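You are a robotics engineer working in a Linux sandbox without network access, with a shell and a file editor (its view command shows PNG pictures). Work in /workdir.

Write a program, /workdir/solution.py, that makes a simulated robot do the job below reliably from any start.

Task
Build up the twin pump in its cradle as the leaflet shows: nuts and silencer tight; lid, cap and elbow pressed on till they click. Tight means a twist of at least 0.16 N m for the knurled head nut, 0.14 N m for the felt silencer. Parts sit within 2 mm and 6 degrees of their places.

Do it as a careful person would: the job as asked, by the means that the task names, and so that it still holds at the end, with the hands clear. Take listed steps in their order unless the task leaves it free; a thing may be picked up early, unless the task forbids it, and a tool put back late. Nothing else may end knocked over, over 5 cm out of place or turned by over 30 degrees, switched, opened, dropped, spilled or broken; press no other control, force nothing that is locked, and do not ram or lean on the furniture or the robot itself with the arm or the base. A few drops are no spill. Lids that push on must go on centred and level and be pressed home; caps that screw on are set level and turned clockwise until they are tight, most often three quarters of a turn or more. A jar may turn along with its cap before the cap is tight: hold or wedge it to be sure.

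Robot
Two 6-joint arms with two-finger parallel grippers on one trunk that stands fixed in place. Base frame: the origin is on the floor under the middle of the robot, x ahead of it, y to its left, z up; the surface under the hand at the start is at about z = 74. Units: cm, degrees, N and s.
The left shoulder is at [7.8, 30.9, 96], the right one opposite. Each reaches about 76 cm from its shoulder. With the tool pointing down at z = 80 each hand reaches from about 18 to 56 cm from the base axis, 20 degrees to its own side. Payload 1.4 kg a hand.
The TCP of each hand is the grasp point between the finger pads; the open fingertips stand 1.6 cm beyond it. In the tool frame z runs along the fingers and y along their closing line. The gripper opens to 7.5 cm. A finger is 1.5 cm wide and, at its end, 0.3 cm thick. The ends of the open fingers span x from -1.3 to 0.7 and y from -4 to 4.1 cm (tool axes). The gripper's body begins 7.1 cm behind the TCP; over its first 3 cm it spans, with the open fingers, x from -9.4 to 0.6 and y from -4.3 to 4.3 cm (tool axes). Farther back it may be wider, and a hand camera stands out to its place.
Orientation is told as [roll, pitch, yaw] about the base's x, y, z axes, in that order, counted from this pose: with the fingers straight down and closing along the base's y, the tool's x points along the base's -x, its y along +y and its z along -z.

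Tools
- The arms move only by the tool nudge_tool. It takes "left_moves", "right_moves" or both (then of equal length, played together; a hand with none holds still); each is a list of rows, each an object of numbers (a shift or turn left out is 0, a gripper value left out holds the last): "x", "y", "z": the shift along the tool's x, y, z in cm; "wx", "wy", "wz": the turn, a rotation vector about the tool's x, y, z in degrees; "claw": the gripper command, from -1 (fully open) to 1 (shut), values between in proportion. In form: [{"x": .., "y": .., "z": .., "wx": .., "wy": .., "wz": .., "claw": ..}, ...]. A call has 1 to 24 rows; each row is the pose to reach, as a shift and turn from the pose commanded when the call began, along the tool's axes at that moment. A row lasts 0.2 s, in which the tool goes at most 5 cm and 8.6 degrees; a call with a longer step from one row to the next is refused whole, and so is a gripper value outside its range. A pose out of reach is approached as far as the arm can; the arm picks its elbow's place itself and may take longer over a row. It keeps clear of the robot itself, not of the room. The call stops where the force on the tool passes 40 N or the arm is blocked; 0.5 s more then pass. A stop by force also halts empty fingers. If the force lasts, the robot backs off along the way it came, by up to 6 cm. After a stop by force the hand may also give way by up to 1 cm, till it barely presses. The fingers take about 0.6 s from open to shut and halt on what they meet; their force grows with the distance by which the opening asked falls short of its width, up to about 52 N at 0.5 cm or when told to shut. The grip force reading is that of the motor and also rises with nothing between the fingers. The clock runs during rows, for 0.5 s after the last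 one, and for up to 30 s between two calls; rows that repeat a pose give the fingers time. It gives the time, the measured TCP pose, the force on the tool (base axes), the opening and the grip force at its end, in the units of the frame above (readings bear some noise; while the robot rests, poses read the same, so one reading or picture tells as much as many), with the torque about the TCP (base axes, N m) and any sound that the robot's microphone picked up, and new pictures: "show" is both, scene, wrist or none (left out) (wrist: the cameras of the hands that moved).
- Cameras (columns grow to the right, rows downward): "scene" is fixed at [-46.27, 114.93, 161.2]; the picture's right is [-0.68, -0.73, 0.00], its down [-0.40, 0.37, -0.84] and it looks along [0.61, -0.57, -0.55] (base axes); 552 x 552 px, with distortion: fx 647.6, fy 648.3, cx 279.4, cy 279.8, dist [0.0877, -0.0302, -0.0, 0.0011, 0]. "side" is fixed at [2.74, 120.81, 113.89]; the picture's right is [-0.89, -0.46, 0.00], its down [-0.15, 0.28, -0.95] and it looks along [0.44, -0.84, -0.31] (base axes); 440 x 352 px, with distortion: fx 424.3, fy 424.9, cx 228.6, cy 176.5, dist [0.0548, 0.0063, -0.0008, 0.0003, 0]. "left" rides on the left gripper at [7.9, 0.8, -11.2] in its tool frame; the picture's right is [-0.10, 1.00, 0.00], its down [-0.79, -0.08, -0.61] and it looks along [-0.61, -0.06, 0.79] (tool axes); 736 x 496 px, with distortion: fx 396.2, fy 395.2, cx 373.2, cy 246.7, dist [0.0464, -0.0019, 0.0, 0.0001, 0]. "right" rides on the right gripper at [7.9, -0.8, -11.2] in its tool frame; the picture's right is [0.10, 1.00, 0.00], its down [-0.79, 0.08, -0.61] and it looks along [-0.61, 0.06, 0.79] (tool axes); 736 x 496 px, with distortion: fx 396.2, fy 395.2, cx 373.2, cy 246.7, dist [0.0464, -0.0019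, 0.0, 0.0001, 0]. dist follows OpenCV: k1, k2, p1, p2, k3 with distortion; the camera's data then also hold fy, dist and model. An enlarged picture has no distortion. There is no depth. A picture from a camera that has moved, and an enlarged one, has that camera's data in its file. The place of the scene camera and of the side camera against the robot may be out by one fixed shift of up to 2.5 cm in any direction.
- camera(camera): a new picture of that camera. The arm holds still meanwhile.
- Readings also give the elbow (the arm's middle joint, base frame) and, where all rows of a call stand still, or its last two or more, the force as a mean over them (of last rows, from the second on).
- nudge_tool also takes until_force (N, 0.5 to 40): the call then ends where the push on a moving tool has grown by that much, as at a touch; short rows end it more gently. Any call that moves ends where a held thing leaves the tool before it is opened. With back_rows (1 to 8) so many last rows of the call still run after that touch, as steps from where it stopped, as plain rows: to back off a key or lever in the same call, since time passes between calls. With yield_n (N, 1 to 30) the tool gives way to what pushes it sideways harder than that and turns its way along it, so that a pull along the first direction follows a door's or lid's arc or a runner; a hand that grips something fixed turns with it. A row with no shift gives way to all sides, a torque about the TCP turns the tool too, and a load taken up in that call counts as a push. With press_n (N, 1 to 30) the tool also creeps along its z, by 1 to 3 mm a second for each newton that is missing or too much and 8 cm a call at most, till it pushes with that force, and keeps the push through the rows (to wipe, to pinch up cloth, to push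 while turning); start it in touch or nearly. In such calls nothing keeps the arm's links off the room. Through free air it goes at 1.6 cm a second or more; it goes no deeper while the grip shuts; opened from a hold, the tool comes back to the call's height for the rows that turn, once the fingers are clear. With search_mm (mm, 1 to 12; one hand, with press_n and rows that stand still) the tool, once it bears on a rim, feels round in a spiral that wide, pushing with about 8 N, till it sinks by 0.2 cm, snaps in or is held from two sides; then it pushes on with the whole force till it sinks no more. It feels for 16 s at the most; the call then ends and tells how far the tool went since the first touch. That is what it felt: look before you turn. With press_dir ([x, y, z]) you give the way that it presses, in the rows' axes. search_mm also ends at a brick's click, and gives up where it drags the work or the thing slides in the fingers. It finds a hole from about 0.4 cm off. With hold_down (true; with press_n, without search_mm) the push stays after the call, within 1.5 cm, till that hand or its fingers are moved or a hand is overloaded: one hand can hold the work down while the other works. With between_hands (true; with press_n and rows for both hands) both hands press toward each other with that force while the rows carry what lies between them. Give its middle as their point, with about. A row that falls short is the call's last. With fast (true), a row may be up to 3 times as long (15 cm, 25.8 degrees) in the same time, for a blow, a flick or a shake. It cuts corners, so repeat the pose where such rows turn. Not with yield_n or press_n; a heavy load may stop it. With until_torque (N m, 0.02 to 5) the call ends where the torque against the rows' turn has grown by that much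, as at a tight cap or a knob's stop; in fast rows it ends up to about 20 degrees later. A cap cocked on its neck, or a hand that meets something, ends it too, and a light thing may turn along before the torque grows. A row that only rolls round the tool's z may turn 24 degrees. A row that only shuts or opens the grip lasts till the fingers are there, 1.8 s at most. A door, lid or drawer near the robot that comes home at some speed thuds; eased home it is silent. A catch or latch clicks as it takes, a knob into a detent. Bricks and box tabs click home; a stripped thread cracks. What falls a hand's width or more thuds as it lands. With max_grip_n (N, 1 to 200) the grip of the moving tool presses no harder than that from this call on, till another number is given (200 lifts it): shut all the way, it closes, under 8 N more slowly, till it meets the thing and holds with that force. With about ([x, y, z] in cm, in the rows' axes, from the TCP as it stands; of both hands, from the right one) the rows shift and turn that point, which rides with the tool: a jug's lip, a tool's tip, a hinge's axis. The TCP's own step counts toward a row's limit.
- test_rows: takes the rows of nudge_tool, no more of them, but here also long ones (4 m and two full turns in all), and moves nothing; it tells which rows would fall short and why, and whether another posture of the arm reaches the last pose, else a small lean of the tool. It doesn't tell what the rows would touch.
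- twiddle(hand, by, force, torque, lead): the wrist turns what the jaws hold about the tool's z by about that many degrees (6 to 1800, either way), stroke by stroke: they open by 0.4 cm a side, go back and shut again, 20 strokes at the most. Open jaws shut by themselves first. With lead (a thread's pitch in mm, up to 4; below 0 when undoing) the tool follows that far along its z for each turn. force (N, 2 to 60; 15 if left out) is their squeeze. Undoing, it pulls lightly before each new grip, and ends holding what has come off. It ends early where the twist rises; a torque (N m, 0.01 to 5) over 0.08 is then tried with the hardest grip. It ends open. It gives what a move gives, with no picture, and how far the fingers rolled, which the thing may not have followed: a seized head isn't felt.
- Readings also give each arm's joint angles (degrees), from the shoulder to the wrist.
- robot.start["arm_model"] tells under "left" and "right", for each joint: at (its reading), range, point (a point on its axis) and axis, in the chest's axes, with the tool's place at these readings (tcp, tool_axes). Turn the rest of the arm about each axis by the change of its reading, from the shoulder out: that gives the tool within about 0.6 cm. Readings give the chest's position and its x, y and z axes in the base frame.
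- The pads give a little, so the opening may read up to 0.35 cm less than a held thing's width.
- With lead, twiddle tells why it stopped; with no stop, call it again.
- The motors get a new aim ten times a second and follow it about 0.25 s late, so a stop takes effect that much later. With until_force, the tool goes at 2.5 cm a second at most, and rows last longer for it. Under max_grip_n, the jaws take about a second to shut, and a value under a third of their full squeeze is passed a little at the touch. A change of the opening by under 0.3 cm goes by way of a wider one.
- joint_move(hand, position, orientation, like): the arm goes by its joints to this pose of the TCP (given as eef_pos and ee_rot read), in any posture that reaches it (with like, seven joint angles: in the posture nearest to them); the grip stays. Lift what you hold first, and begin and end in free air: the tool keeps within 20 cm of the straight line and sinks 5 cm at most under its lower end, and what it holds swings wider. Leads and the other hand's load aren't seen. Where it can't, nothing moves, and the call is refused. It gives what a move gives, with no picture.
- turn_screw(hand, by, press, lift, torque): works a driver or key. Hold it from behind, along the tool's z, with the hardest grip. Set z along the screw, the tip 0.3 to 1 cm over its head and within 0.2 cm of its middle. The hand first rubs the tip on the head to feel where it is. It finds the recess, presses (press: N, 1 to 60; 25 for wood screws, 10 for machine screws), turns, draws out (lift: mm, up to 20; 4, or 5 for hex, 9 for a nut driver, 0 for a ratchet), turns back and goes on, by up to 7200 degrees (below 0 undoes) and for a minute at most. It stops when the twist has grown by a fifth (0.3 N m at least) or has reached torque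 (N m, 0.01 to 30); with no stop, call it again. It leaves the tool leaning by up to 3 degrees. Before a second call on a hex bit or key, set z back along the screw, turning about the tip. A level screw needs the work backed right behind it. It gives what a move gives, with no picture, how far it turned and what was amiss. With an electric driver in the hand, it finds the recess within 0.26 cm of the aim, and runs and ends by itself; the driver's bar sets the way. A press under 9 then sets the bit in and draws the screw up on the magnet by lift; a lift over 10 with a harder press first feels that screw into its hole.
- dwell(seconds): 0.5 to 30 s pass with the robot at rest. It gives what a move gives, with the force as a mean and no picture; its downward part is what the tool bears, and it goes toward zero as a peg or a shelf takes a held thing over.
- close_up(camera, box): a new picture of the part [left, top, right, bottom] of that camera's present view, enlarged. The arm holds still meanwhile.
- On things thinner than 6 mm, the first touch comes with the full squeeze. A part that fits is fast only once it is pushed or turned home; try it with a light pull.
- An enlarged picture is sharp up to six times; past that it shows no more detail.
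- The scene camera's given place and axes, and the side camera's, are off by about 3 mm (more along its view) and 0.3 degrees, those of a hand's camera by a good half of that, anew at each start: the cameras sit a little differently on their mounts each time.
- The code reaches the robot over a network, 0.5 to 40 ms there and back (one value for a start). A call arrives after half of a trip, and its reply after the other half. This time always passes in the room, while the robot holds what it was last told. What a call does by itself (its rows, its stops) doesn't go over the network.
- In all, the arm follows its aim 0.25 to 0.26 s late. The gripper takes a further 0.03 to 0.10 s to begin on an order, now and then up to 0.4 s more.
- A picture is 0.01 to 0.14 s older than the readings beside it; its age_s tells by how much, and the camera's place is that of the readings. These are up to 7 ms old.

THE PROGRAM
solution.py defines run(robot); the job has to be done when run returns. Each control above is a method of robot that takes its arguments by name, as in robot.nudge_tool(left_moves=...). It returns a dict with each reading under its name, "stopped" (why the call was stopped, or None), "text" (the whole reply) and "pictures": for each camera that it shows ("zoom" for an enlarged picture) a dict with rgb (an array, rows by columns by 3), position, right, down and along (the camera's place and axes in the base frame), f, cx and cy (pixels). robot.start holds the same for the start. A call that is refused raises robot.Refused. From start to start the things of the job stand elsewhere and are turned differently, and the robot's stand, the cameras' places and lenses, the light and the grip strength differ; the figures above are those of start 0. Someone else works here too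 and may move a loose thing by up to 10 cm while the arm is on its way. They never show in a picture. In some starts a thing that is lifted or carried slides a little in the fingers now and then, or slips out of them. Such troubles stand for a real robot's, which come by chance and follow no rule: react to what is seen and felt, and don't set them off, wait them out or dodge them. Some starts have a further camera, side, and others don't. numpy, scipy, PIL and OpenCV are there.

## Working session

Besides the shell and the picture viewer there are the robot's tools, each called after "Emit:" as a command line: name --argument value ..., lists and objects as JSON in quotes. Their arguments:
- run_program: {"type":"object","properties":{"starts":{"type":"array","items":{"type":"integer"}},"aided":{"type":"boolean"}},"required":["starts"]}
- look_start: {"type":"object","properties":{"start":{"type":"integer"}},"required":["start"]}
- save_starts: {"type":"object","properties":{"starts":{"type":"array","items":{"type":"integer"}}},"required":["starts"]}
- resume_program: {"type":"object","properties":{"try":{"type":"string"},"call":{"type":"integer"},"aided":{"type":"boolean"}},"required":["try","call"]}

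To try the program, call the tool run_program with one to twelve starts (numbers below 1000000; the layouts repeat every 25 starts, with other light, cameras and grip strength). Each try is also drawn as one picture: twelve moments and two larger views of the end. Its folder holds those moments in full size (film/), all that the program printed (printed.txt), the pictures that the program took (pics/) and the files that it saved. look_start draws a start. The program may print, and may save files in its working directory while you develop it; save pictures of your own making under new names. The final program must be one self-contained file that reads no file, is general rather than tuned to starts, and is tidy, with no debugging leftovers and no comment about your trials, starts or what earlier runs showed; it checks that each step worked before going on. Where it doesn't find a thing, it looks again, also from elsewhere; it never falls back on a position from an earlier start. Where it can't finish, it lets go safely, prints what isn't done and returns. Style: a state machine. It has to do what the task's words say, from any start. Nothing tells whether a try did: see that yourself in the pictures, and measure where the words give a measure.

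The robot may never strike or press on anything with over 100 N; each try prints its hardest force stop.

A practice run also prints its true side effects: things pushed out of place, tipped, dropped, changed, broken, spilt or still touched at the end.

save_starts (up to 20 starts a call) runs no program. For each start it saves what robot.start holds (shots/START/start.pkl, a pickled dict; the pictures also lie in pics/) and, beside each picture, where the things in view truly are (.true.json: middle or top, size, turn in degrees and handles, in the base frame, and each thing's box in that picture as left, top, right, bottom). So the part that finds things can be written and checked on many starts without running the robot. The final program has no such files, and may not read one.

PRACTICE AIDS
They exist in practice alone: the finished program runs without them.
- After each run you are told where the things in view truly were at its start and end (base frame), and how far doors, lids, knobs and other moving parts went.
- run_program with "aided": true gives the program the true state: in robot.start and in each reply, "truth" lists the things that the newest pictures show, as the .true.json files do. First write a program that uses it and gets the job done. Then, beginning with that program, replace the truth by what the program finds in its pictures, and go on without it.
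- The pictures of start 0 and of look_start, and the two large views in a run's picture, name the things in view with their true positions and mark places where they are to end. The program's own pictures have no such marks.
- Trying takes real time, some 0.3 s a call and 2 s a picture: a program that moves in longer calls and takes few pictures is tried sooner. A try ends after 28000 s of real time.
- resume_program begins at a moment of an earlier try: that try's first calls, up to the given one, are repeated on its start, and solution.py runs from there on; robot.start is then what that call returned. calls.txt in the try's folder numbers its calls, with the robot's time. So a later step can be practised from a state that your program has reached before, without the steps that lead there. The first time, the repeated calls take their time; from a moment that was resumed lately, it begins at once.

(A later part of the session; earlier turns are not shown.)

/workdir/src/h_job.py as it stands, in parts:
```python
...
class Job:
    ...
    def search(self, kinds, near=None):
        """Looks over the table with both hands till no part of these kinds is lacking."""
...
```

```bash
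cd /workdir && cat tools/lg.sh; for s in 100 106 114 122; do echo "=== $s"; awk '/INSERT lid/{c++} c==1{print; n++} n>44{exit}' runs/028_start$s/log.txt | cut -c1-130 | grep -v "fit pump"; done | head -150
```

```text
#!/bin/bash
# short view of a run's log: lg.sh RUN [from [to]]
R=$(ls -d /workdir/runs/$1* | head -1); cat $R/printed.txt
awk -v a=${2:-0} -v b=${3:-99999} '$1>=a && $1<=b' $R/log.txt | grep -vE "settle True|   grip|   fit (cap|lid|slee|valve|reed|gask|black|silv|nut|elb|sil|pipe)[a-z ]* (0\.[89]|1\.0)|fit pump 0\.[89]|CHOOSE|RELEASE|CHECK" | sed -E 's/ +/ /g; s/cpu [0-9]+//; s/^ ?([0-9]+) [0-9.]+ /\1 /; s/\[ /[/g' | cut -c1-260
=== 100
 137  215.7 INSERT lid  cpu 31
 139  217.6    settle True [ 0.05 -0.01 -0.05  0.29  0.27 -0.06]
 144  221.6    settle True [-0.05  0.    0.09  0.29  0.33  0.1 ]
 145  221.6    fit lid 0.95 68 [-0.02  0.    0.04 -0.1  -0.42  0.09]
 145  221.6    hold [-0.11  0.01  0.11 -0.1  -0.12 -0.1 ]
 146  222.7    settle True [-0.01 -0.03  0.14  0.04  0.5   0.15]
 147  223.4    sink 0.25 0.13 [-4.21  0.06 10.78 -0.27 -0.89  0.18] [-1.4  0.5  1.2] 0
 148  224.2    sink 0.25 0.36 [-4.52  0.01 10.42 -0.09  0.2   0.07] [ 0.2 -0.2  2.2] 0
 149  224.9    sink 0.25 0.20 [-4.44  0.02 10.22 -0.09  0.3   0.07] [-5.3  1.3  3.1] 0
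 150  225.6    sink 0.25 -0.00 [-4.43  0.04 10.22 -0.09  0.3   0.17] [-2.1  0.2  3. ] 0
 151  226.3    sink 0.25 0.01 [-4.43  0.05 10.21 -0.09  0.3   0.17] [-1.6  0.4  4. ] 0
 152  227.3    bear [-0. -0. -5.] [-4.41  0.09 10.21 -0.06  0.3   0.31] [-1.3 -1.8  3.7] 0
 153  228.2    bear [-0. -0. -7.] [-4.39  0.05 10.19 -0.07  0.2   0.22] [ 2.9 -0.8  6. ] 0
 154  229.1    bear [-0. -0. -9.] [-4.38  0.06 10.18 -0.09  0.2   0.22] [ 0.2 -0.9  7.7] 0
 155  230.0    bear [ -0.  -0. -11.] [-4.36  0.04 10.17 -0.09  0.11  0.21] [-1.1 -0.7  9. ] 0
 156  230.9    bear [ -0.  -0. -13.] [-4.37  0.04 10.12 -0.1   0.2   0.22] [-1.1 -0.2 12.3] 0
 157  231.9    bear [ -0.  -0. -15.] [-4.36  0.04 10.11 -0.1   0.2   0.22] [-0.5 -0.6 15.3] 0
 158  232.8    bear [ -0.  -0. -17.] [-4.36  0.04 10.11 -0.1   0.2   0.21] [-0.2 -1.1 15.9] 0
 159  233.7    bear [ -0.  -0. -19.] [-4.36  0.02 10.11 -0.1   0.2   0.2 ] [-1.2  0.5 17. ] 0
 160  234.7    bear [0. 0. 0.] [-4.45  0.08 10.13 -0.13  0.33  0.24] [ 5.1 -1.7  1.5] 0
 163  237.2    settle True [ 0.01  0.05  0.04  0.12 -0.39  0.14]
 165  238.9    settle True [ 0.    0.02 -0.03  0.34 -0.04 -0.26]
 166  238.9    fit lid 0.94 68 [-0.01 -0.    0.01 -0.12 -0.25  0.02]
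 166  238.9    hold [-0.11  0.    0.12 -0.22 -0.37 -0.08]
 167  240.1    settle True [-0.01 -0.04 -0.03 -0.01  0.37 -0.16]
 168  240.8    sink 0.25 0.21 [-4.58  0.01 10.86 -0.06 -0.05  0.16] [ 1.  -1.2  3. ] 0
 169  241.5    sink 0.25 0.26 [-4.54  0.02 10.6   0.03  0.05  0.27] [ 2.4 -1.   1.4] 0
 170  242.2    sink 0.25 0.31 [-4.54  0.05 10.3   0.03  0.45  0.28] [-3.1 -0.2  1.9] 0
 171  243.0    sink 0.25 0.03 [-4.51  0.05 10.27  0.03  0.45  0.29] [-1.8 -0.9  3.5] 0
 172  243.7    sink 0.25 0.01 [-4.51  0.07 10.25  0.03  0.55  0.3 ] [-3.9  0.   4.7] 0
 173  244.6    bear [-0. -0. -5.] [-4.48  0.07 10.26 -0.09  0.47  0.35] [-0.3 -0.7  4. ] 0
 174  245.6    bear [-0. -0. -7.] [-4.47  0.05 10.25 -0.11  0.47  0.33] [-1.8 -0.6  6.6] 0
 175  246.5    bear [-0. -0. -9.] [-4.45  0.06 10.23 -0.    0.37  0.32] [1.9 0.1 8.6] 0
 176  247.4    bear [ -0.  -0. -11.] [-4.43  0.06 10.21 -0.03  0.37  0.34] [-0.8 -0.7  8.4] 0
 177  248.3    bear [ -0.  -0. -13.] [-4.42  0.06 10.16 -0.23  0.37  0.48] [-1.2 -0.9 12. ] 0
 178  249.2    bear [ -0.  -0. -15.] [-4.41  0.04 10.15 -0.23  0.37  0.44] [ 0.8 -1.4 14. ] 0
 179  250.2    bear [ -0.  -0. -17.] [-4.4   0.06 10.14 -0.23  0.37  0.45] [-0.5 -0.5 16.5] 0
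 180  251.1    bear [ -0.  -0. -19.] [-4.4   0.05 10.14 -0.23  0.37  0.44] [-2.4 -1.2 18.6] 0
 181  252.0    bear [0. 0. 0.] [-4.5   0.07 10.2  -0.27  0.47  0.46] [ 3.9 -1.6  1.7] 0
 184  254.6    settle True [-0.11 -0.   -0.07  0.02 -0.46 -0.02]
 187  256.9    settle True [ 0.05 -0.01 -0.06  0.52  0.1   0.15]
 188  256.9    fit lid 0.94 68 [-0.01 -0.   -0.01 -0.05 -0.36  0.03]
 188  256.9    hold [-0.12  0.    0.11 -0.27 -0.72 -0.05]
=== 106
 146  225.8 INSERT lid  cpu 32
 147  226.8    settle True [ 0.01  0.03  0.26  0.08  0.27 -0.  ]
 149  228.7    settle True [-0.05 -0.    0.01 -0.15 -0.06 -0.03]
 150  228.7    fit lid 0.96 68 [-0.03  0.01  0.05 -0.18 -0.29  0.05]
 150  228.7    hold [-0.07  0.    0.13  0.09 -0.79  0.13]
 151  229.7    settle True [-0.05 -0.02 -0.01  0.39  0.16 -0.07]
 152  230.4    sink 0.25 0.10 [-4.5   0.03 10.97 -0.39  0.03  0.22] [ 0.7 -0.1  2.1] 0
 153  231.2    sink 0.25 0.15 [-4.56 -0.02 10.82 -0.39  0.02  0.19] [-0.4  0.7  2.8] 0
 154  231.9    sink 0.25 0.35 [-4.61  0.01 10.46 -0.3   0.53 -0.04] [-5.7  1.3  1.3] 0
 155  232.6    sink 0.25 0.23 [-4.5  -0.03 10.23 -0.31  0.53 -0.05] [-0.8  0.8  2. ] 0
 156  233.4    sink 0.25 0.04 [-4.47  0.07 10.19 -0.31  0.43  0.1 ] [0.9 0.5 3.5] 0
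 157  234.1    sink 0.29 0.07 [-4.5  -0.11 10.12 -0.21  0.83 -0.2 ] [-7.2  1.9  4.1] 0
 158  234.8    sink 0.22 -0.01 [-4.48 -0.05 10.13 -0.21  0.83 -0.17] [-5.4  1.1  4.7] 0
 159  235.7    bear [-0. -0. -5.] [-4.46 -0.03 10.16 -0.15  0.66 -0.03] [ 0.4 -0.2  5.2] 0
 160  236.7    bear [-0. -0. -7.] [-4.47 -0.08 10.13 -0.17  0.77 -0.19] [-0.5  0.7  4.7] 0
 161  237.6    bear [-0. -0. -9.] [-4.42  0.03 10.1  -0.17  0.67 -0.01] [ 0.9 -0.3  8.3] 0
 162  238.6    bear [ -0.  -0. -11.] [-4.47 -0.07 10.06 -0.07  0.77 -0.22] [-6.5  1.5  8.4] 0
 163  239.6    bear [ -0.  -0. -13.] [-4.42  0.05 10.05 -0.08  0.77 -0.01] [-0.5 -0.4 11.6] 0
 164  240.5    bear [ -0.  -0. -15.] [-4.44 -0.02 10.    0.03  0.77 -0.1 ] [-2.1  0.7 12.7] 0
 165  241.4    bear [ -0.  -0. -17.] [-4.43 -0.02  9.96  0.03  0.77 -0.07] [-0.9 -0.1 15.8] 0
 166  242.3    bear [ -0.  -0. -19.] [-4.45 -0.11  9.93  0.13  0.77 -0.24] [-0.6  0.4 16.5] 0
 167  243.3    bear [0. 0. 0.] [-4.5  -0.05 10.27  0.08  0.77 -0.17] [0.6 0.2 1. ] 0
 170  245.9    settle True [-0.02 -0.13 -0.08 -0.33 -1.03  0.01]
 174  249.0    settle True [ 0.01  0.    0.1  -0.24 -0.43  0.  ]
 175  249.0    fit lid 0.96 68 [-0.01 -0.    0.02 -0.09 -0.19 -0.01]
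 175  249.0    hold [-0.08  0.    0.15  0.   -0.97  0.12]
 179  252.2    settle True [ 0.03  0.01  0.09  0.28 -0.13  0.2 ]
 180  252.9    sink 0.25 0.05 [-4.47 -0.1  10.91 -0.37  0.02 -0.22] [0.4 0.  1.6] 0
 181  253.6    sink 0.25 0.34 [-4.56 -0.02 10.57 -0.13  0.54  0.26] [0.2 0.7 2.1] 0
 182  254.4    sink 0.25 0.25 [-4.57 -0.03 10.32  0.06  0.84  0.12] [-5.1  2.4  0.5] 0
 183  255.1    sink 0.25 0.09 [-4.48  0.06 10.23  0.06  0.74  0.27] [ 1.8 -0.3  1.7] 0
 184  255.8    sink 0.25 0.04 [-4.52 -0.08 10.19  0.06  0.74  0.1 ] [-0.4 -0.6  3.6] 0
 185  256.6    sink 0.29 0.09 [-4.53 -0.01 10.1   0.16  0.94  0.11] [-5.9  2.3  4.2] 0
 186  257.5    bear [-0. -0. -5.] [-4.49  0.02 10.14  0.15  0.94  0.23] [-0.9  0.1  3.1] 0
 187  258.4    bear [-0. -0. -7.] [-4.44  0.07 10.14  0.15  0.84  0.32] [-0.1 -1.7  4.9] 0
 188  259.4    bear [-0. -0. -9.] [-4.46  0.03 10.1   0.15  0.84  0.27] [-0.8 -0.7  7.2] 0
 189  260.3    bear [ -0.  -0. -11.] [-4.42  0.08 10.06  0.15  0.84  0.3 ] [ 2.1 -0.8 10.1] 0
 190  261.2    bear [ -0.  -0. -13.] [-4.43  0.05 10.03  0.25  0.84  0.26] [ 1.3 -1.  11.1] 0
 191  262.1    bear [ -0.  -0. -15.] [-4.43  0.05 10.    0.25  0.94  0.27] [-4.4  0.4 13.4] 0
 192  263.1    bear [ -0.  -0. -17.] [-4.44  0.01  9.98  0.25  0.93  0.25] [-2.   0.2 13.8] 0
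 193  264.0    bear [ -0.  -0. -19.] [-4.41  0.09  9.96  0.24  0.94  0.3 ] [-1.2 -0.3 16.6] 0
 194  264.9    bear [0. 0. 0.] [-4.57 -0.16 10.22  0.07  1.16 -0.04] [-3.3  1.1  0.8] 0
 195  266.1    settle True [-0.01  0.1   0.   -0.11 -0.98 -0.09]
=== 114
 110  175.9 INSERT lid  cpu 25
 113  178.5    settle True [ 0.12 -0.05  0.16 -0.21 -0.01 -0.03]
 116  180.9    settle True [ 0.03  0.01  0.13  0.56 -0.61  0.25]
 117  180.9    fit lid 0.92 67 [-0.01  0.    0.01 -0.02 -0.46  0.04]
 117  180.9    hold [ 0.1  -0.01  0.18 -0.19 -1.23  0.11]
 118  181.9    settle True [-0.01  0.02 -0.1  -0.4   0.31  0.32]
 119  181.9    fit lid 0.93 66 [-0.01 -0.    0.01  0.02 -0.   -0.06]
 119  181.9    hold [ 0.1  -0.01  0.18 -0.17 -1.23  0.06]
 119  181.9    settle True [-0.01  0.02 -0.1  -0.41  0.35  0.33]
 120  183.0    sink 0.25 0.17 [-4.53 -0.06 10.98  0.52 -0.32 -0.37] [ 1.4 -0.6  2.4] 0
 121  183.7    sink 0.25 0.37 [-4.6  -0.03 10.6   0.23  0.43  0.26] [ 4.4 -1.3  2.5] 0
 122  184.5    sink 0.25 0.13 [-4.57  0.04 10.48  0.02  0.52  0.42] [-1.5 -0.8  3.3] 0
 123  185.3    sink 0.25 0.27 [-4.53 -0.16 10.21  0.02  0.72  0.13] [1.9 1.  3.8] 0
 124  186.1    sink 0.25 0.06 [-4.52 -0.09 10.15  0.01  0.82  0.26] [-5.5  2.   4.5] 0
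 125  186.8    sink 0.25 0.01 [-4.5  -0.05 10.14  0.    0.82  0.28] [-2.9  0.5  6.6] 0
 126  187.5    sink 0.24 0.06 [-4.53 -0.2  10.08 -0.02  1.11  0.14] [-4.9  1.6  9. ] 0
 127  188.5    bear [-0. -0. -5.] [-4.5  -0.11 10.14 -0.    1.02  0.27] [-0.5  1.5  4.7] 0
 128  189.4    bear [-0. -0. -7.] [-4.53 -0.03 10.14 -0.05  1.03  0.4 ] [ 1.5 -0.3  6.1] 0
 129  190.3    bear [-0. -0. -9.] [-4.53 -0.01 10.14 -0.07  1.03  0.48] [2.5 0.  6.6] 0
 130  191.3    bear [ -0.  -0. -11.] [-4.56 -0.03 10.09 -0.08  1.03  0.33] [ 2.7 -1.2  9.5] 0
 131  192.2    bear [ -0.  -0. -13.] [-4.54 -0.01 10.05 -0.08  1.03  0.46] [ 1.6 -0.8 11.3] 0
 132  193.2    bear [ -0.  -0. -15.] [-4.55 -0.01 10.03 -0.08  1.03  0.44] [ 1.3 -0.4 14.5] 0
 133  194.1    bear [ -0.  -0. -17.] [-4.56 -0.04 10.02  0.02  1.03  0.43] [ 4.8 -0.9 17.1] 0
 134  195.0    bear [ -0.  -0. -19.] [-4.59 -0.03 10.    0.02  1.03  0.34] [ 0.4  0.2 16.8] 0
 135  196.0    bear [0. 0. 0.] [-4.47 -0.02 10.19 -0.13  0.85  0.47] [ 2.4 -1.5  2.3] 0
 136  197.1    settle True [ 0.06 -0.04  0.    0.13 -0.76 -0.5 ]
 140  200.3    settle True [-0.02  0.06  0.01  0.39  0.25  0.05]
 141  200.3    fit lid 0.92 66 [-0.   -0.    0.   -0.04 -0.02 -0.06]
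 141  200.3    hold [ 0.1  -0.01  0.18 -0.21 -1.25 -0.  ]
 141  200.3    settle True [-0.02  0.03  0.03  0.39  0.23 -0.06]
 142  201.3    sink 0.25 0.09 [-4.42  0.13 10.93 -0.37 -0.26  0.37] [-1.8 -0.7  3. ] 0
 143  202.1    sink 0.25 0.36 [-4.6   0.   10.56 -0.2   0.53  0.08] [0.  0.6 1.6] 0
 144  202.8    sink 0.25 0.32 [-4.51  0.04 10.25 -0.21  0.73  0.09] [-2.6  1.  -0.2] 0
 145  203.5    sink 0.25 0.03 [-4.5   0.03 10.22 -0.21  0.73  0.09] [-2.4  1.2  2.6] 0
 146  204.3    sink 0.25 0.05 [-4.51 -0.02 10.17  0.01  1.02  0.07] [-4.7  2.1  4. ] 0
 147  205.0    sink 0.27 0.04 [-4.49  0.01 10.13  0.01  1.02  0.09] [-4.1  1.2  6.6] 0
 148  206.0    bear [-0. -0. -5.] [-4.5   0.13 10.17 -0.13  1.02  0.29] [ 1.8 -0.8  5.9] 0
 149  206.9    bear [-0. -0. -7.] [-4.51  0.04 10.14 -0.12  1.02  0.12] [ 4.7 -1.3  6.8] 0
 150  207.9    bear [-0. -0. -9.] [-4.55 -0.07 10.12  0.    1.02 -0.04] [-3.2  1.3  6.5] 0
 151  208.9    bear [ -0.  -0. -11.] [-4.54  0.04 10.08 -0.13  1.02  0.09] [-0.2  0.4  9.8] 0
 152  209.8    bear [ -0.  -0. -13.] [-4.56  0.05 10.05 -0.14  1.02  0.16] [ 1.3  0.7 12. ] 0
 153  210.8    bear [ -0.  -0. -15.] [-4.58  0.06 10.04 -0.14  1.11  0.14] [ 1.6 -0.9 13.9] 0
=== 122
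 115  180.4 INSERT lid  cpu 26
 118  183.2    settle True [-0.15 -0.01 -0.08  0.1   0.6  -0.09]
 119  184.3    settle True [ 0.03  0.04 -0.14 -0.14 -0.01  0.4 ]
 120  184.3    fit lid 0.95 67 [-0.    0.    0.02  0.02 -0.56  0.04]
 120  184.3    hold [-0.01  0.    0.15 -0.03 -0.43 -0.04]
 120  184.3    settle True [ 0.04 -0.03 -0.14 -0.15  0.49  0.19]
 121  185.5    sink 0.25 0.26 [-4.62 -0.01 10.93  0.16 -0.02  0.16] [-0.4  0.4  2.4] 0
 122  186.3    sink 0.25 0.25 [-4.51  0.07 10.68  0.14 -0.02  0.07] [-4.3  0.3  1.1] 0
 123  187.1    sink 0.25 0.27 [-4.48 -0.05 10.41 -0.21 -0.03 -0.17] [ 1.1 -0.3  3.2] 0
 124  187.8    sink 0.25 0.18 [-4.48 -0.1  10.24 -0.2   0.16 -0.31] [-0.3  0.6  3.2] 0
 125  188.6    sink 0.25 0.03 [-4.48 -0.08 10.21 -0.1   0.15 -0.32] [-3.1  0.1  3.2] 0
 126  189.4    sink 0.25 0.01 [-4.48 -0.06 10.2  -0.1   0.15 -0.2 ] [-1.9  0.5  5.3] 0
 127  190.3    bear [-0. -0. -5.] [-4.48 -0.02 10.21 -0.08  0.15 -0.21] [0.6 0.6 4.5] 0
 128  191.3    bear [-0. -0. -7.] [-4.47 -0.01 10.19 -0.12  0.15 -0.11] [1.7 1.  6.2] 0
 129  192.2    bear [-0. -0. -9.] [-4.47 -0.   10.16 -0.14  0.15 -0.12] [ 5.1 -0.1  9. ] 0
 130  193.2    bear [ -0.  -0. -11.] [-4.48 -0.02 10.14 -0.16  0.15 -0.14] [ 1.7 -0.5  9.7] 0
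 131  194.2    bear [ -0.  -0. -13.] [-4.46  0.03 10.09 -0.05  0.05 -0.14] [ 2.8 -0.1 11.5] 0
 132  195.1    bear [ -0.  -0. -15.] [-4.47  0.09 10.04 -0.07  0.14  0.01] [-0.6 -0.2 13.3] 0
```

```bash
cd /workdir && cat > tools/clicks.py <<'E'
import sys,re,glob
for d in sorted(sum([glob.glob('/workdir/runs/%s_*'%a) for a in sys.argv[1:]],[])):
    kind=None;out=[];prev=0;last=None
    for l in open(d+'/log.txt'):
        m=re.search(r' INSERT (\w+)',l)
        if m: kind=m.group(1)
        m=re.search(r'(sink|bear) (.*)\[(.*)\] \[(.*)\] (\d+)$',l)
        if m and kind in('lid','cap','elbow'):
            c=int(m.group(5)); v=[float(x) for x in m.group(3).split()]; F=[float(x) for x in m.group(4).split()]
            f=float(m.group(2).strip(' []').split()[-1].strip(']')) if m.group(1)=='bear' else None
            if c>prev: out.append('%s@%s(F%.0f z%.2f)'%(kind,f,F[2],v[2]))
            elif f==-19: out.append('x')
            prev=c
    print(d[-8:],' '.join(out))
E
./py tools/clicks.py 026 028; grep -n "snap" runs/028_start100/texts.txt | head; sed -n 1,200p src/c_parts.py | grep -n -A14 "def lid_shape\|def pump_shape"
```

```text
_start13 lid@-13.0(F11 z9.98) cap@-11.0(F10 z13.25) elbow@-5.0(F2 z16.67) elbow@0.0(F-1 z100.44) elbow@0.0(F-1 z92.86) elbow@0.0(F-3 z91.80) elbow@0.0(F-0 z100.32) elbow@0.0(F-0 z102.64) elbow@0.0(F0 z95.99) elbow@0.0(F-2 z90.01) elbow@0.0(F3 z93.79)
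_start16 lid@-11.0(F10 z10.04) cap@-13.0(F12 z13.26) elbow@None(F4 z16.72)
_start17 lid@-13.0(F13 z9.94) cap@-11.0(F8 z13.25) elbow@None(F1 z16.73)
6_start2 lid@-15.0(F13 z10.02) cap@-11.0(F11 z13.33) elbow@None(F2 z16.62)
6_start6 lid@-13.0(F12 z9.98) cap@-13.0(F12 z13.29)
6_start8 x lid@-15.0(F14 z10.11) cap@-11.0(F8 z13.44) elbow@-7.0(F6 z16.69)
start100 x x x x x x x lid@-13.0(F12 z10.15) cap@-9.0(F11 z13.50) elbow@None(F6 z16.69)
start101 lid@-15.0(F12 z10.05) cap@-9.0(F9 z13.38) elbow@-5.0(F-1 z16.70) elbow@0.0(F1 z100.62) elbow@0.0(F1 z100.47)
start103 lid@-13.0(F12 z10.05) cap@-13.0(F13 z13.34) elbow@None(F4 z16.79)
start105 lid@-13.0(F13 z10.12) cap@-9.0(F10 z13.43)
start106 x x x x x x x x lid@-13.0(F11 z9.97) lid@0.0(F0 z1.23) lid@0.0(F-1 z1.16) lid@0.0(F-1 z1.18) lid@None(F3 z-0.06) cap@-11.0(F13 z13.31)
start109 lid@-13.0(F12 z10.06) cap@-13.0(F12 z13.32) elbow@-7.0(F4 z16.60)
start113 lid@-13.0(F10 z9.96) cap@-11.0(F10 z13.27)
start114 x x x x lid@-17.0(F13 z10.03) cap@-13.0(F9 z13.26) elbow@0.0(F2 z21.24) elbow@0.0(F-1 z21.22) elbow@0.0(F-1 z21.22) elbow@0.0(F-1 z21.22) elbow@0.0(F-1 z21.23) elbow@0.0(F-0 z21.25) elbow@0.0(F-1 z21.24)
start118 lid@-15.0(F14 z9.99) cap@-13.0(F10 z13.23)
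start119 lid@-13.0(F13 z10.05) cap@-11.0(F10 z13.33) elbow@None(F-2 z16.69)
start122 x x x x x x x x x x x lid@-13.0(F12 z9.99) cap@-13.0(F10 z13.21) elbow@None(F6 z16.67)
start124 lid@-13.0(F12 z10.09) cap@-13.0(F12 z13.34)
5957:heard: snap
6619:heard: snap
28593:heard: snap
66:def pump_shape():
67-    """The bare pump in its cradle. The origin is at the height BED; the capacitor's cup lies toward +x."""
68-    shape = Shape(0.3).prism(outline(12.4, 22), -0.3, 0.77).loop(outline(12.4, 22), 0.77)
69-    shape.solid([(x, y, z) for x, z in circle(4.3, (0, 5.6), 16) for y in (-9.6, 9.6)])
70-    for y in BANKS:
71-        shape.prism(PLAN + [0, y], 10.1, 10.7).loop(PLAN + [0, y], 10.7).ring(1.87, 10.7, (0, y))
72-        shape.prism(circle(2.18, (0, y), 20), 12.3, 13.0)
73-        shape.ring(2.184, 12.99, (0, y)).ring(1.93, 13.25, (0, y)).ring(0.387, 13.615, (0, y))
74-        for x in STUDS:
75-            shape.column(0.294, 11.0, 17.9, (x, y)).prism(circle(0.16, (x, y), 8), 17.9, 18.3).ring(0.164, 18.32, (x, y))
76-            shape.ring(0.462, 0.98, (np.sign(x) * 5.2, np.sign(y) * 10.0))
77-            shape.loop(outline(2.6, 2.58, 0, (np.sign(x) * 4.13, y)), 1.7)
78-    shape.post(1.822, (6, 0, 7.4), (6, 0, 10.06)).prism(circle(1.82, (6, 0), 20), 7.2, 9.85)
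79-    shape.ring(1.822, 10.06, (6, 0)).ring(1.57, 9.85, (6, 0))
80-    shape.prism(outline(3.4, 4.0, 0, (-4.5, 0)), 7.0, 9.5).prism(outline(2.87, 3.43, 0, (-4.5, 0)), 9.0, 10.09)
--
92:def lid_shape():
93-    top = outline(3.4, 4.0, 0.15)
94-    return Shape(0.2, 7.0).prism(top, 0, 1.08).loop(top, 1.08).loop(outline(3.4, 4.0, 0.4), 0)
95-
96-
97-def cap_shape():
98-    return Shape(0.15).column(1.775, 0, 1.88).ring(1.775, 0).ring(1.76, 1.88)
99-
100-
101-def sleeve_shape():
102-    return Shape(0.25).column(2.5, 0, 3.2).ring(2.5, 0).ring(2.47, 3.2).ring(2.35, 3.2)
103-
104-
105-def plate_shape():
106-    shape = Shape(0.25).block(PLAN, 0, 0.98)
```

```bash
cd /workdir && cat > tools/lid.py <<'E'
import sys,re,glob
for d in sorted(sum([glob.glob('/workdir/runs/%s_*'%a) for a in sys.argv[1:]],[])):
    kind=None;prev=0;rows={};hold='';appr=''
    for l in open(d+'/log.txt'):
        m=re.search(r' INSERT (\w+)',l)
        if m: kind=m.group(1)
        if 'APPROACH' in l: kind=None; appr=re.search(r'tilt (\S+)',l).group(1)
        if ' hold ' in l: hold=l.split('hold')[1].strip()
        if 'grip 0.00' in l: w=l.split()[-2]
        m=re.search(r'bear \[(.*)\] \[(.*)\] \[(.*)\] (\d+)$',l)
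        if m and kind=='lid':
            f=float(m.group(1).split()[-1]); rows[f]=m.group(2); c=int(m.group(4))
            if f==0 and -5 in rows:
                z5=rows[-5].split()[2]; k=min(x for x in rows if x>=-13)
                print(d[-3:],l.split()[0],'t',appr,'w',w,'OK' if c>prev else '--','z5',z5,'|',' '.join(rows[k].split()),'| z0',m.group(2).split()[2],'| hold',' '.join(hold.split())); rows={}; prev=c
E
./py tools/lid.py 026 028; sed -n 80,90p src/c_parts.py
```

```text
t13 181 t 0 w 3.93 OK z5 10.22 | -4.49 0.04 9.98 0.03 -0.29 -0.31 | z0 10.18 | hold [ 0.06 0. 0.03 -0.25 -0.82 -0.04]
t16 138 t 0 w 3.91 OK z5 10.18 | -4.51 -0.05 10.04 0.24 0.12 0.28 | z0 10.12 | hold [-0.26 0.02 -0.12 0.62 -0.06 -0.63]
t17 143 t 20 w 3.90 OK z5 10.15 | -4.57 0.18 9.94 0.38 0.44 0.21 | z0 10.13 | hold [-0.2 0.02 -0.23 0.29 -1.32 0.14]
rt2 186 t 0 w 3.93 OK z5 10.26 | -4.4 0.23 10.13 0.32 -0.04 0.11 | z0 10.16 | hold [-0.06 0. -0.08 -0.04 -0.35 0.12]
rt6 157 t 0 w 3.93 OK z5 10.2 | -4.47 -0.02 9.98 -0.03 0.19 0.11 | z0 10.14 | hold [ 0.17 0. 0.1 0.02 -0.91 0.09]
rt8 219 t 0 w 3.30 -- z5 10.29 | -4.47 0.15 10.18 -0.35 0.48 0.04 | z0 10.29 | hold [-0. 0.21 -0.16 0.96 -0.22 -0.16]
rt8 241 t 0 w 3.30 OK z5 10.23 | -4.53 0.19 10.12 0.17 0.6 -0.02 | z0 10.15 | hold [-0.01 0.22 -0.19 1.06 -0.33 -0.09]
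100 160 t 0 w 3.91 -- z5 10.21 | -4.37 0.04 10.12 -0.1 0.2 0.22 | z0 10.13 | hold [-0.11 0.01 0.11 -0.1 -0.12 -0.1 ]
100 181 t 0 w 3.91 -- z5 10.26 | -4.42 0.06 10.16 -0.23 0.37 0.48 | z0 10.2 | hold [-0.11 0. 0.12 -0.22 -0.37 -0.08]
100 206 t 0 w 3.91 -- z5 10.27 | -4.38 0.12 10.17 -0.18 0.12 0.19 | z0 10.21 | hold [-0.12 0. 0.11 -0.27 -0.72 -0.05]
100 226 t 0 w 3.91 -- z5 10.26 | -4.37 0.06 10.16 -0.06 0.26 0.23 | z0 10.22 | hold [-0.12 0. 0.11 -0.28 -0.91 -0.1 ]
100 258 t 0 w 3.91 -- z5 10.26 | -4.4 0.02 10.15 0. 0.05 0.28 | z0 10.17 | hold [-0.12 0. 0.1 -0.31 -0.9 -0.1 ]
100 282 t 0 w 3.91 -- z5 10.27 | -4.35 0.09 10.14 0.02 0.62 -0.37 | z0 10.21 | hold [-0.13 0. 0.1 -0.28 -0.95 -0.12]
100 307 t 0 w 3.91 -- z5 10.25 | -4.37 0. 10.17 0.27 0.3 0.13 | z0 10.24 | hold [-0.12 0. 0.09 -0.28 -1.18 -0.18]
100 324 t 0 w 3.91 OK z5 10.25 | -4.36 0.01 10.15 0.08 0.59 -0.03 | z0 10.18 | hold [-0.12 0. 0.08 -0.29 -1.14 -0.14]
101 180 t 20 w 3.28 OK z5 10.26 | -4.69 -0.01 10.14 0.13 -0.19 -0.61 | z0 10.17 | hold [-0. -0.28 -0.21 0.25 -0.52 0.39]
103 234 t 20 w 3.93 OK z5 10.2 | -4.59 -0.05 10.05 0.36 0.83 -0.19 | z0 10.09 | hold [ 0.06 -0.02 0.02 -0.24 -0.52 0.01]
105 165 t 0 w 3.92 OK z5 10.27 | -4.49 0.12 10.12 -0.34 -0.59 -0.21 | z0 10.13 | hold [-0.01 0.01 0.05 -0.03 -0.44 -0.2 ]
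106 167 t 0 w 3.90 -- z5 10.16 | -4.42 0.05 10.05 -0.08 0.77 -0.01 | z0 10.27 | hold [-0.07 0. 0.13 0.09 -0.79 0.13]
106 194 t 0 w 3.90 -- z5 10.14 | -4.43 0.05 10.03 0.25 0.84 0.26 | z0 10.22 | hold [-0.08 0. 0.15 0. -0.97 0.12]
106 214 t 0 w 3.90 -- z5 10.18 | -4.44 0.04 10.04 -0.03 0.04 0.01 | z0 10.23 | hold [-0.08 0. 0.15 -0.02 -0.91 0.09]
106 245 t 0 w 3.90 -- z5 10.17 | -4.46 -0.04 10.05 -0.13 0.82 -0.23 | z0 10.22 | hold [-0.08 0. 0.16 -0.09 -0.94 0.07]
106 276 t 0 w 3.90 -- z5 10.18 | -4.45 0.01 10.08 0.04 0.02 0.04 | z0 10.23 | hold [-0.08 0. 0.16 -0.12 -0.87 0.09]
106 300 t 0 w 3.90 -- z5 10.22 | -4.41 0.03 10.07 0.03 0.52 0.09 | z0 10.28 | hold [-0.08 -0. 0.15 -0.16 -0.98 0.02]
106 324 t 0 w 3.90 -- z5 10.19 | -4.36 0.1 10.06 -0.06 0.53 0.23 | z0 10.24 | hold [-0.08 -0. 0.15 -0.18 -0.94 -0.01]
106 353 t 0 w 3.90 -- z5 10.21 | -4.38 0.01 10.1 0.35 0.46 -0.13 | z0 10.26 | hold [-0.08 -0. 0.15 -0.22 -0.93 -0.02]
106 405 t 10 w 3.93 OK z5 10.12 | -4.49 -0. 9.97 -0.35 0.85 0.09 | z0 10.09 | hold [ 0.14 -0. 0.05 -0.15 -1.34 -0.1 ]
109 167 t 20 w 3.92 OK z5 10.22 | -4.62 -0.03 10.06 0.38 1.02 0.11 | z0 10.18 | hold [ 0.08 -0. 0.12 -0.4 -1.33 0.03]
113 178 t 0 w 3.91 OK z5 10.16 | -4.44 0.13 9.96 0.24 -0.11 0.12 | z0 10.11 | hold [-0.01 0.01 0.06 0.34 -0.95 -0.35]
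114 135 t 10 w 3.88 -- z5 10.14 | -4.54 -0.01 10.05 -0.08 1.03 0.46 | z0 10.19 | hold [ 0.1 -0.01 0.18 -0.17 -1.23 0.06]
114 156 t 10 w 3.88 -- z5 10.17 | -4.56 0.05 10.05 -0.14 1.02 0.16 | z0 10.24 | hold [ 0.1 -0.01 0.18 -0.21 -1.25 -0. ]
114 175 t 10 w 3.88 -- z5 10.22 | -4.55 0.09 10.08 -0.07 -0.32 -0.32 | z0 10.24 | hold [ 0.1 -0.01 0.19 -0.21 -1.27 -0.03]
114 199 t 10 w 3.88 -- z5 10.19 | -4.64 0.05 10.08 -0.16 -0.22 0.2 | z0 10.23 | hold [ 0.09 -0.01 0.18 -0.26 -1.53 -0.03]
114 233 t 10 w 3.88 OK z5 10.16 | -4.56 0.08 10.08 0.48 0.42 0.46 | z0 10.25 | hold [ 0.09 -0. 0.19 -0.22 -1.93 0. ]
118 167 t 0 w 3.90 OK z5 10.24 | -4.48 -0.05 10.11 -0.05 -0.52 0.25 | z0 10.19 | hold [ 0.2 0.01 -0.6 0.01 -3.17 0.07]
119 176 t 0 w 3.90 OK z5 10.27 | -4.53 -0.03 10.05 -0.28 -0.48 0.18 | z0 10.15 | hold [ 0. 0.01 0.15 0.32 -0.57 0.04]
122 135 t 0 w 3.91 -- z5 10.21 | -4.46 0.03 10.09 -0.05 0.05 -0.14 | z0 10.2 | hold [-0.01 0. 0.15 -0.03 -0.43 -0.04]
122 156 t 0 w 3.91 -- z5 10.22 | -4.47 0.05 10.02 -0. 0.31 -0.03 | z0 10.17 | hold [-0.01 0. 0.15 0.01 -0.65 -0.04]
122 180 t 0 w 3.91 -- z5 10.18 | -4.43 0.03 10.03 -0.02 0.82 -0.23 | z0 10.16 | hold [-0.01 0. 0.16 0.02 -0.59 -0.02]
122 200 t 0 w 3.91 -- z5 10.18 | -4.49 -0.09 10.02 0.03 0.29 -0.39 | z0 10.18 | hold [-0.01 0.01 0.15 0.02 -1. 0.01]
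122 235 t 0 w 3.91 -- z5 10.22 | -4.49 -0.05 10.05 0.06 -0.23 -0.06 | z0 10.15 | hold [-0.01 0.01 0.15 0.15 -1.06 -0. ]
122 260 t 0 w 3.91 -- z5 10.21 | -4.45 -0.09 10.03 0.09 -0.62 0.32 | z0 10.16 | hold [-0.01 0.01 0.15 0.18 -1.14 0.07]
122 285 t 0 w 3.91 -- z5 10.17 | -4.44 -0.13 9.99 0.12 0.91 -0.22 | z0 10.19 | hold [ 0. 0.01 0.14 0.17 -1.44 0.05]
122 313 t 0 w 3.91 -- z5 10.19 | -4.42 0.03 10.03 -0.17 0.15 0.41 | z0 10.18 | hold [-0.01 0.01 0.14 0.2 -1.62 0.04]
122 371 t 10 w 3.92 -- z5 10.21 | -4.59 -0.06 10.06 0.17 0.48 -0.29 | z0 10.19 | hold [ 0. 0.01 0.15 -0.01 -0.72 -0.44]
122 392 t 10 w 3.92 -- z5 10.24 | -4.58 -0.05 10.1 0.01 -0.62 -0.29 | z0 10.19 | hold [ 0.01 0.01 0.15 -0.1 -0.97 -0.46]
122 418 t 10 w 3.92 -- z5 10.21 | -4.6 -0.04 10. -0.26 -0.01 -0.07 | z0 10.14 | hold [ 0. 0.01 0.13 -0.23 -1.35 -0.36]
122 439 t 10 w 3.92 OK z5 10.17 | -4.55 -0.08 9.99 0.1 0.79 -0.33 | z0 10.09 | hold [ 0. 0.01 0.13 -0.26 -1.42 -0.32]
124 148 t 0 w 3.90 OK z5 10.24 | -4.47 0.09 10.09 0.08 0.22 0.21 | z0 10.11 | hold [-0.07 0.01 0.02 -0.18 0.26 -0.19]
    shape.prism(outline(3.4, 4.0, 0, (-4.5, 0)), 7.0, 9.5).prism(outline(2.87, 3.43, 0, (-4.5, 0)), 9.0, 10.09)
    shape.loop(outline(2.87, 3.43, 0, (-4.5, 0)), 10.09).loop(outline(1.034, 2.416, 0, (-4.5, 0)), 10.37)
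    for y in (-0.8, 0, 0.8):
        shape.ring(0.223, 10.51, (-4.5, y))
    return shape


def capacitor_shape():
    shape = Shape(0.2).column(1.5, 0, 6.35).ring(1.5, 0.05).ring(1.41, 6.35).ring(1.2, 6.39)
    return shape.ring(1.51, 2.92).ring(1.51, 4.3)
```

```bash
cd /workdir; grep -E "APPROACH|FITTED elbow|scan|TROUBLE" runs/028_start101/log.txt | awk '$1>1380 || $1<50' | cut -c1-150 | head -30; echo; grep -E "APPROACH" runs/028_start101/log.txt | awk '{print $1,$(NF>12?5:4),$0}' | cut -d' ' -f3- | sed -E 's/ +/ /g; s/cpu.*//; s/APPROACH//' | cut -c1-110 | awk '$1<1400' | grep right; tools/lg.sh 028_start124 1700 1830 | grep -v swing | head -50
```

```text
  30   51.9    scan 2
  33   63.0    scan 5
  36   73.6    scan 6
  40   86.1    scan 12
  42   92.4    scan 15
  44   96.0    scan 16
  46  100.0    scan 17
  49  111.2    scan 17
1454 2012.8 APPROACH elbow left elbow at [28.5 59.8] tilt 0 cost 1.1 -> seat cpu 171
1491 2053.2 FITTED elbow [ 0.02 -7.22 16.77 -0.3  -0.19  1.49]
1495 2064.4    scan 1
1497 2070.2    scan 1
1499 2073.3    scan 1
1504 2085.6    scan 1
1506 2089.1    scan 1
1508 2093.0    scan 1
1510 2098.4    scan 1
1513 2105.2    scan 1
1515 2109.5    scan 1
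1518 2117.0    scan 1
1520 2123.2    scan 1
1522 2127.4    scan 1
1525 2135.7    scan 1
1527 2140.6    scan 1
1529 2146.3    scan 1
1531 2149.6    scan 1
1534 2156.7    scan 1
1537 2164.4    scan 1
1540 2172.9    scan 1
1542 2176.2    scan 1

 548 698.8  gasket right gasket at [ 57. -10.9] tilt 20 cost 3.1 -> [41.5 3.3] 
 733 908.3  silver head right silver head at [31.6 -6.2] tilt 0 cost 0.8 -> [31.5 -4.7] 
1086 1452.0  nut right nut at [ 43.4 -24.6] tilt 0 cost 1.5 -> [29.5 -4.7] 
1271 1728.4  nut right nut at [ 52.2 -21.4] tilt 0 cost 1.3 -> [35.5 -0.7] 
insert: the silver head doesn't go on
choose: no nut can be found and taken
Not done: nut, elbow, silencer, pipe
fitted 16 pump [43.7  25.38 74.28]
1701 fit pump 0.00 0 [0. 0. 0. 0. 0. 0.]
1701 scan 4
1701 APPROACH nut left nut at [40.2 50.5] tilt 20 cost 3.3 -> seat 
1704 fit nut 0.46 116 [-0.33 -0.15 0.02 -0.03 0.07 -0. ]
1704 see False [40.22 50.48 74. ] 30.00 tips [39.22 50.16 82.86]
1707 fit pump 0.00 0 [0. 0. 0. 0. 0. 0.]
1707 scan 3
1709 scan 4
1709 APPROACH nut left nut at [40.1 50.4] tilt 30 cost 4.0 -> seat 
1712 fit nut 0.37 116 [0.01 -0.06 0.01 -0.04 -0.07 0.01]
1712 see False [40.11 50.4 74. ] 30.00 tips [38.68 49.87 83.14]
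1715 scan 3
1717 fit pump 0.00 0 [0. 0. 0. 0. 0. 0.]
1717 scan 3
1719 scan 3
1721 fit pump 0.78 482 [-0.01 -0.08 0.01 -0.22 0.11 -0.06]
1721 scan 3
1723 fit pump 0.00 0 [0. 0. 0. 0. 0. 0.]
1723 scan 3
1725 scan 3
1727 fit pump 0.76 134 [-0.09 -0.04 -0.02 -0.01 0.04 -0.09]
1727 scan 3
1729 scan 3
1731 fit pump 0.00 0 [0. 0. 0. 0. 0. 0.]
1731 scan 3
1733 scan 3
1735 fit pump 0.00 0 [0. 0. 0. 0. 0. 0.]
1735 scan 3
1737 fit pump 0.00 0 [0. 0. 0. 0. 0. 0.]
1737 scan 3
1740 fit pump 0.00 0 [0. 0. 0. 0. 0. 0.]
1740 scan 3
1743 fit pump 0.00 0 [0. 0. 0. 0. 0. 0.]
1743 scan 3
1745 scan 3
1747 fit pump 0.00 0 [0. 0. 0. 0. 0. 0.]
1747 scan 3
1749 fit pump 0.00 0 [0. 0. 0. 0. 0. 0.]
1749 scan 3
1751 fit pump 0.00 0 [0. 0. 0. 0. 0. 0.]
1751 scan 3
1754 fit pump 0.00 0 [0. 0. 0. 0. 0. 0.]
1754 scan 3
1756 scan 3
1758 fit pump 0.00 0 [0. 0. 0. 0. 0. 0.]
1758 scan 3
```

View /workdir/runs/028_start101/film.png

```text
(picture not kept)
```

```bash
cd /workdir && cat load.py; ls runs/028_start101/pics | tail -5; cat runs/028_start101/pics/$(ls runs/028_start101/pics | grep json | tail -1) | cut -c1-700; tail -3 runs/028_start101/calls.txt | cut -c1-200; grep -n "class Paint" -A48 src/b_vision.py; grep -n "def colour" -B1 -A32 src/b_vision.py
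```

```text
"""dev: loads src modules into one namespace"""
import glob,os,pickle,sys,time,json
for _f in sorted(glob.glob('/workdir/src/*.py')):
    exec(compile(open(_f).read(),_f,'exec'),globals())
def overlay(fit,where=None,img=None,col=None,scale=1):
    where=fit.pose if where is None else where
    img=cv2.resize(fit.view.rgb,None,fx=scale,fy=scale,interpolation=cv2.INTER_CUBIC) if img is None else img
    P,T=fit.visible(where)
    if len(P):
        px,n,_=fit.linearise(where,P,T); pl,w=fit.view.peaks(px,n,5,fit.shape.contrast); ok=(w*np.exp(-.5*(pl/1.2)**2)).max(1)>0.25
        for p,o in zip(px,ok):
            cv2.circle(img,tuple(int(round(((v+.5)*scale-.5)*8)) for v in p),9,col or ((0,255,255) if o else (255,0,255)),-1,cv2.LINE_AA,3)
    return img
def sheet(imgs,out,cols=2,scale=1.0,labels=None):
    imgs=[cv2.resize(i,None,fx=scale,fy=scale,interpolation=cv2.INTER_AREA) for i in imgs]
    h=max(i.shape[0] for i in imgs); w=max(i.shape[1] for i in imgs)
    W=np.zeros((h*((len(imgs)+cols-1)//cols),w*cols,3),np.uint8)
    for k,i in enumerate(imgs):
        y,x=(k//cols)*h,(k%cols)*w; W[y:y+i.shape[0],x:x+i.shape[1]]=i
        if labels: cv2.putText(W,str(labels[k]),(x+3,y+14),0,.45,(255,255,0),1,cv2.LINE_AA)
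    cv2.imwrite(out,W[...,::-1])
np.set_printoptions(precision=2,suppress=True,linewidth=170)
991_zoom.png
994_zoom.json
994_zoom.png
996_zoom.json
996_zoom.png
{"position": [43.98, 61.33, 81.55], "right": [-0.6803, 0.7316, 0.0437], "down": [0.1655, 0.0952, 0.9817], "along": [0.714, 0.675, -0.1859], "f": 860.2, "cx": 395.9, "cy": 432.5, "age_s": 0.049}
1674 2472.0 s nudge_tool
1675 2477.5 s nudge_tool
1676 2479.0 s nudge_tool
385:class Paint:
386-    """The colours of a thing: groups of points in its frame, each with the colour that should show there.
387-
388-    A group may hold several sets of points; each of its points then needs the colour in one set only.
389-    """
390-
391-    def __init__(self, *groups):
392-        self.groups = [(name, np.array(sets, float), enough) for name, enough, *sets in groups]
393-
394-    def match(self, view, poses, hidden=None, count=None):
395-        """For poses in the camera's frame: how well the worst group fits, and the share of points in view."""
396-        worst, shown = np.ones(len(poses)), np.ones(len(poses))
397-        for name, sets, enough in self.groups[:count]:
398-            alive = np.flatnonzero(worst > 0.3)
399-            points = sets @ poses[alive, None, :3, :3].transpose(0, 1, 3, 2) + poses[alive, None, None, :3, 3]
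400-            pixels = view.project(points)
401-            seen = view.holds(pixels) & (points[..., 2] > 3)
402-            if hidden is not None:
403-                cells = pixels.clip(0, view.size - 1).astype(int)
404-                seen &= ~hidden[cells[..., 1], cells[..., 0]]
405-            values, seen = view.colour(name, pixels).max(1), seen.all(1)
406-            mean = ((values * seen).sum(1) + 0.27) / (seen.sum(1) + 0.3)
407-            worst[alive] = np.minimum(worst[alive], np.minimum(mean / enough, 1) * (0.85 + 0.15 * mean))
408-            shown[alive] = np.minimum(shown[alive], seen.mean(1))
409-        return worst, shown
176-
177:    def colours(self):
178-        """For each colour name, how well each pixel fits it, from 0 to 1."""
179-        if self._colours is None:
180-            red, green, blue = cv2.split(cv2.GaussianBlur(self.rgb.astype(np.float32), (0, 0), 0.9))
181-            light = (red + green + blue) / 3 + 6
182-            greenness = np.minimum((green - red) / 0.42, (green - blue) / 0.2) / light
183-            mat = greenness > 0.55
184-            level = light / (np.median(light[mat]) if mat.mean() > 0.03 else 75.0)
185-            warmth, redness = (np.minimum(red, green) - blue) / light, (red - green) / light
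186-
187-            def over(value, low, high):
188-                return np.clip((value - low) / (high - low), 0, 1)
189-            maps = {"mat": over(greenness, 0.35, 0.65) * over(level, 0.25, 0.45),
190-                    "red": over(redness, 0.35, 0.7) * over(warmth, 0.4, 0.25),
191-                    "copper": over(redness, 0.2, 0.4) * over(warmth, 0.15, 0.3),
192-                    "yellow": over(warmth, 0.15, 0.4) * over(redness, 0.6, 0.4) * over(redness, -0.15, -0.03),
193-                    "blue": over((blue - np.maximum(red, green)) / light, 0.12, 0.35)}
194-            maps["plain"] = 1 - np.max(list(maps.values()), 0)
195-            maps["dark"] = np.maximum(maps["plain"] * over(level, 1.3, 0.9), over(level, 0.7, 0.5))
196-            maps["light"] = maps["plain"] * over(level, 0.9, 1.3)
197-            maps["paper"] = over(level, 1.1, 1.5) * over((red - blue) / light, -0.12, -0.04)
198-            self._colours = maps
199-        return self._colours
200-
201:    def colour(self, name, pixels):
202-        """How well these pixels fit a colour, or miss it if its name begins with "not"."""
203-        cells = np.rint(pixels.clip(0, self.size - 1)).astype(int)
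204-        values = self.colours()[name.split()[-1]][cells[..., 1], cells[..., 0]]
205-        return 1 - values if name.startswith("not") else values
206-
207-    def slopes(self):
208-        """Colour gradients along the columns and the rows, scaled so that 1 is a faint edge."""
209-        if self._slopes is None:
210-            light = cv2.GaussianBlur(np.sqrt(self.rgb.astype(np.float32) + 12), (0, 0), 0.9)
211-            mixed = cv2.transform(light, np.array([[.58, .58, .58], [1.2, -1.2, 0], [.6, .6, -1.2]], np.float32))
212-            gx, gy = (cv2.Sobel(mixed, cv2.CV_32F, *order, scale=0.125) for order in ((1, 0), (0, 1)))
213-            grain = np.median(np.linalg.norm(gx[::4, ::4], axis=2))
214-            scale = 1 / max(0.045, 2.5 * grain)
215-            self._slopes = gx * scale, gy * scale
216-        return self._slopes
217-
218-    def distances(self):
219-        """For each edge direction, the distance to the nearest edge of that direction, at half size."""
220-        if self._distances is None:
221-            gx, gy = self.slopes()
222-            xx, yy, xy = (gx * gx).sum(2), (gy * gy).sum(2), (gx * gy).sum(2)
223-            angle = 0.5 * np.arctan2(2 * xy, xx - yy)
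224-            strength = np.sqrt(np.hypot(2 * xy, xx - yy)) * 100
225-            found = cv2.Canny(*((strength * f(angle)).clip(-3e4, 3e4).astype(np.int16) for f in (np.cos, np.sin)),
226-                              110, 200, L2gradient=True)
227-            rows, columns = np.nonzero(found)
228-            bins = angle[rows, columns] * self.BINS / np.pi
229-            maps = []
230-            for k in range(self.BINS):
231-                free = np.ones((self.size[::-1] + 1) // 2, np.uint8)
232-                alike = np.abs(wrap(bins - k, self.BINS)) < 0.9
233-                free[rows[alike] // 2, columns[alike] // 2] = 0
```

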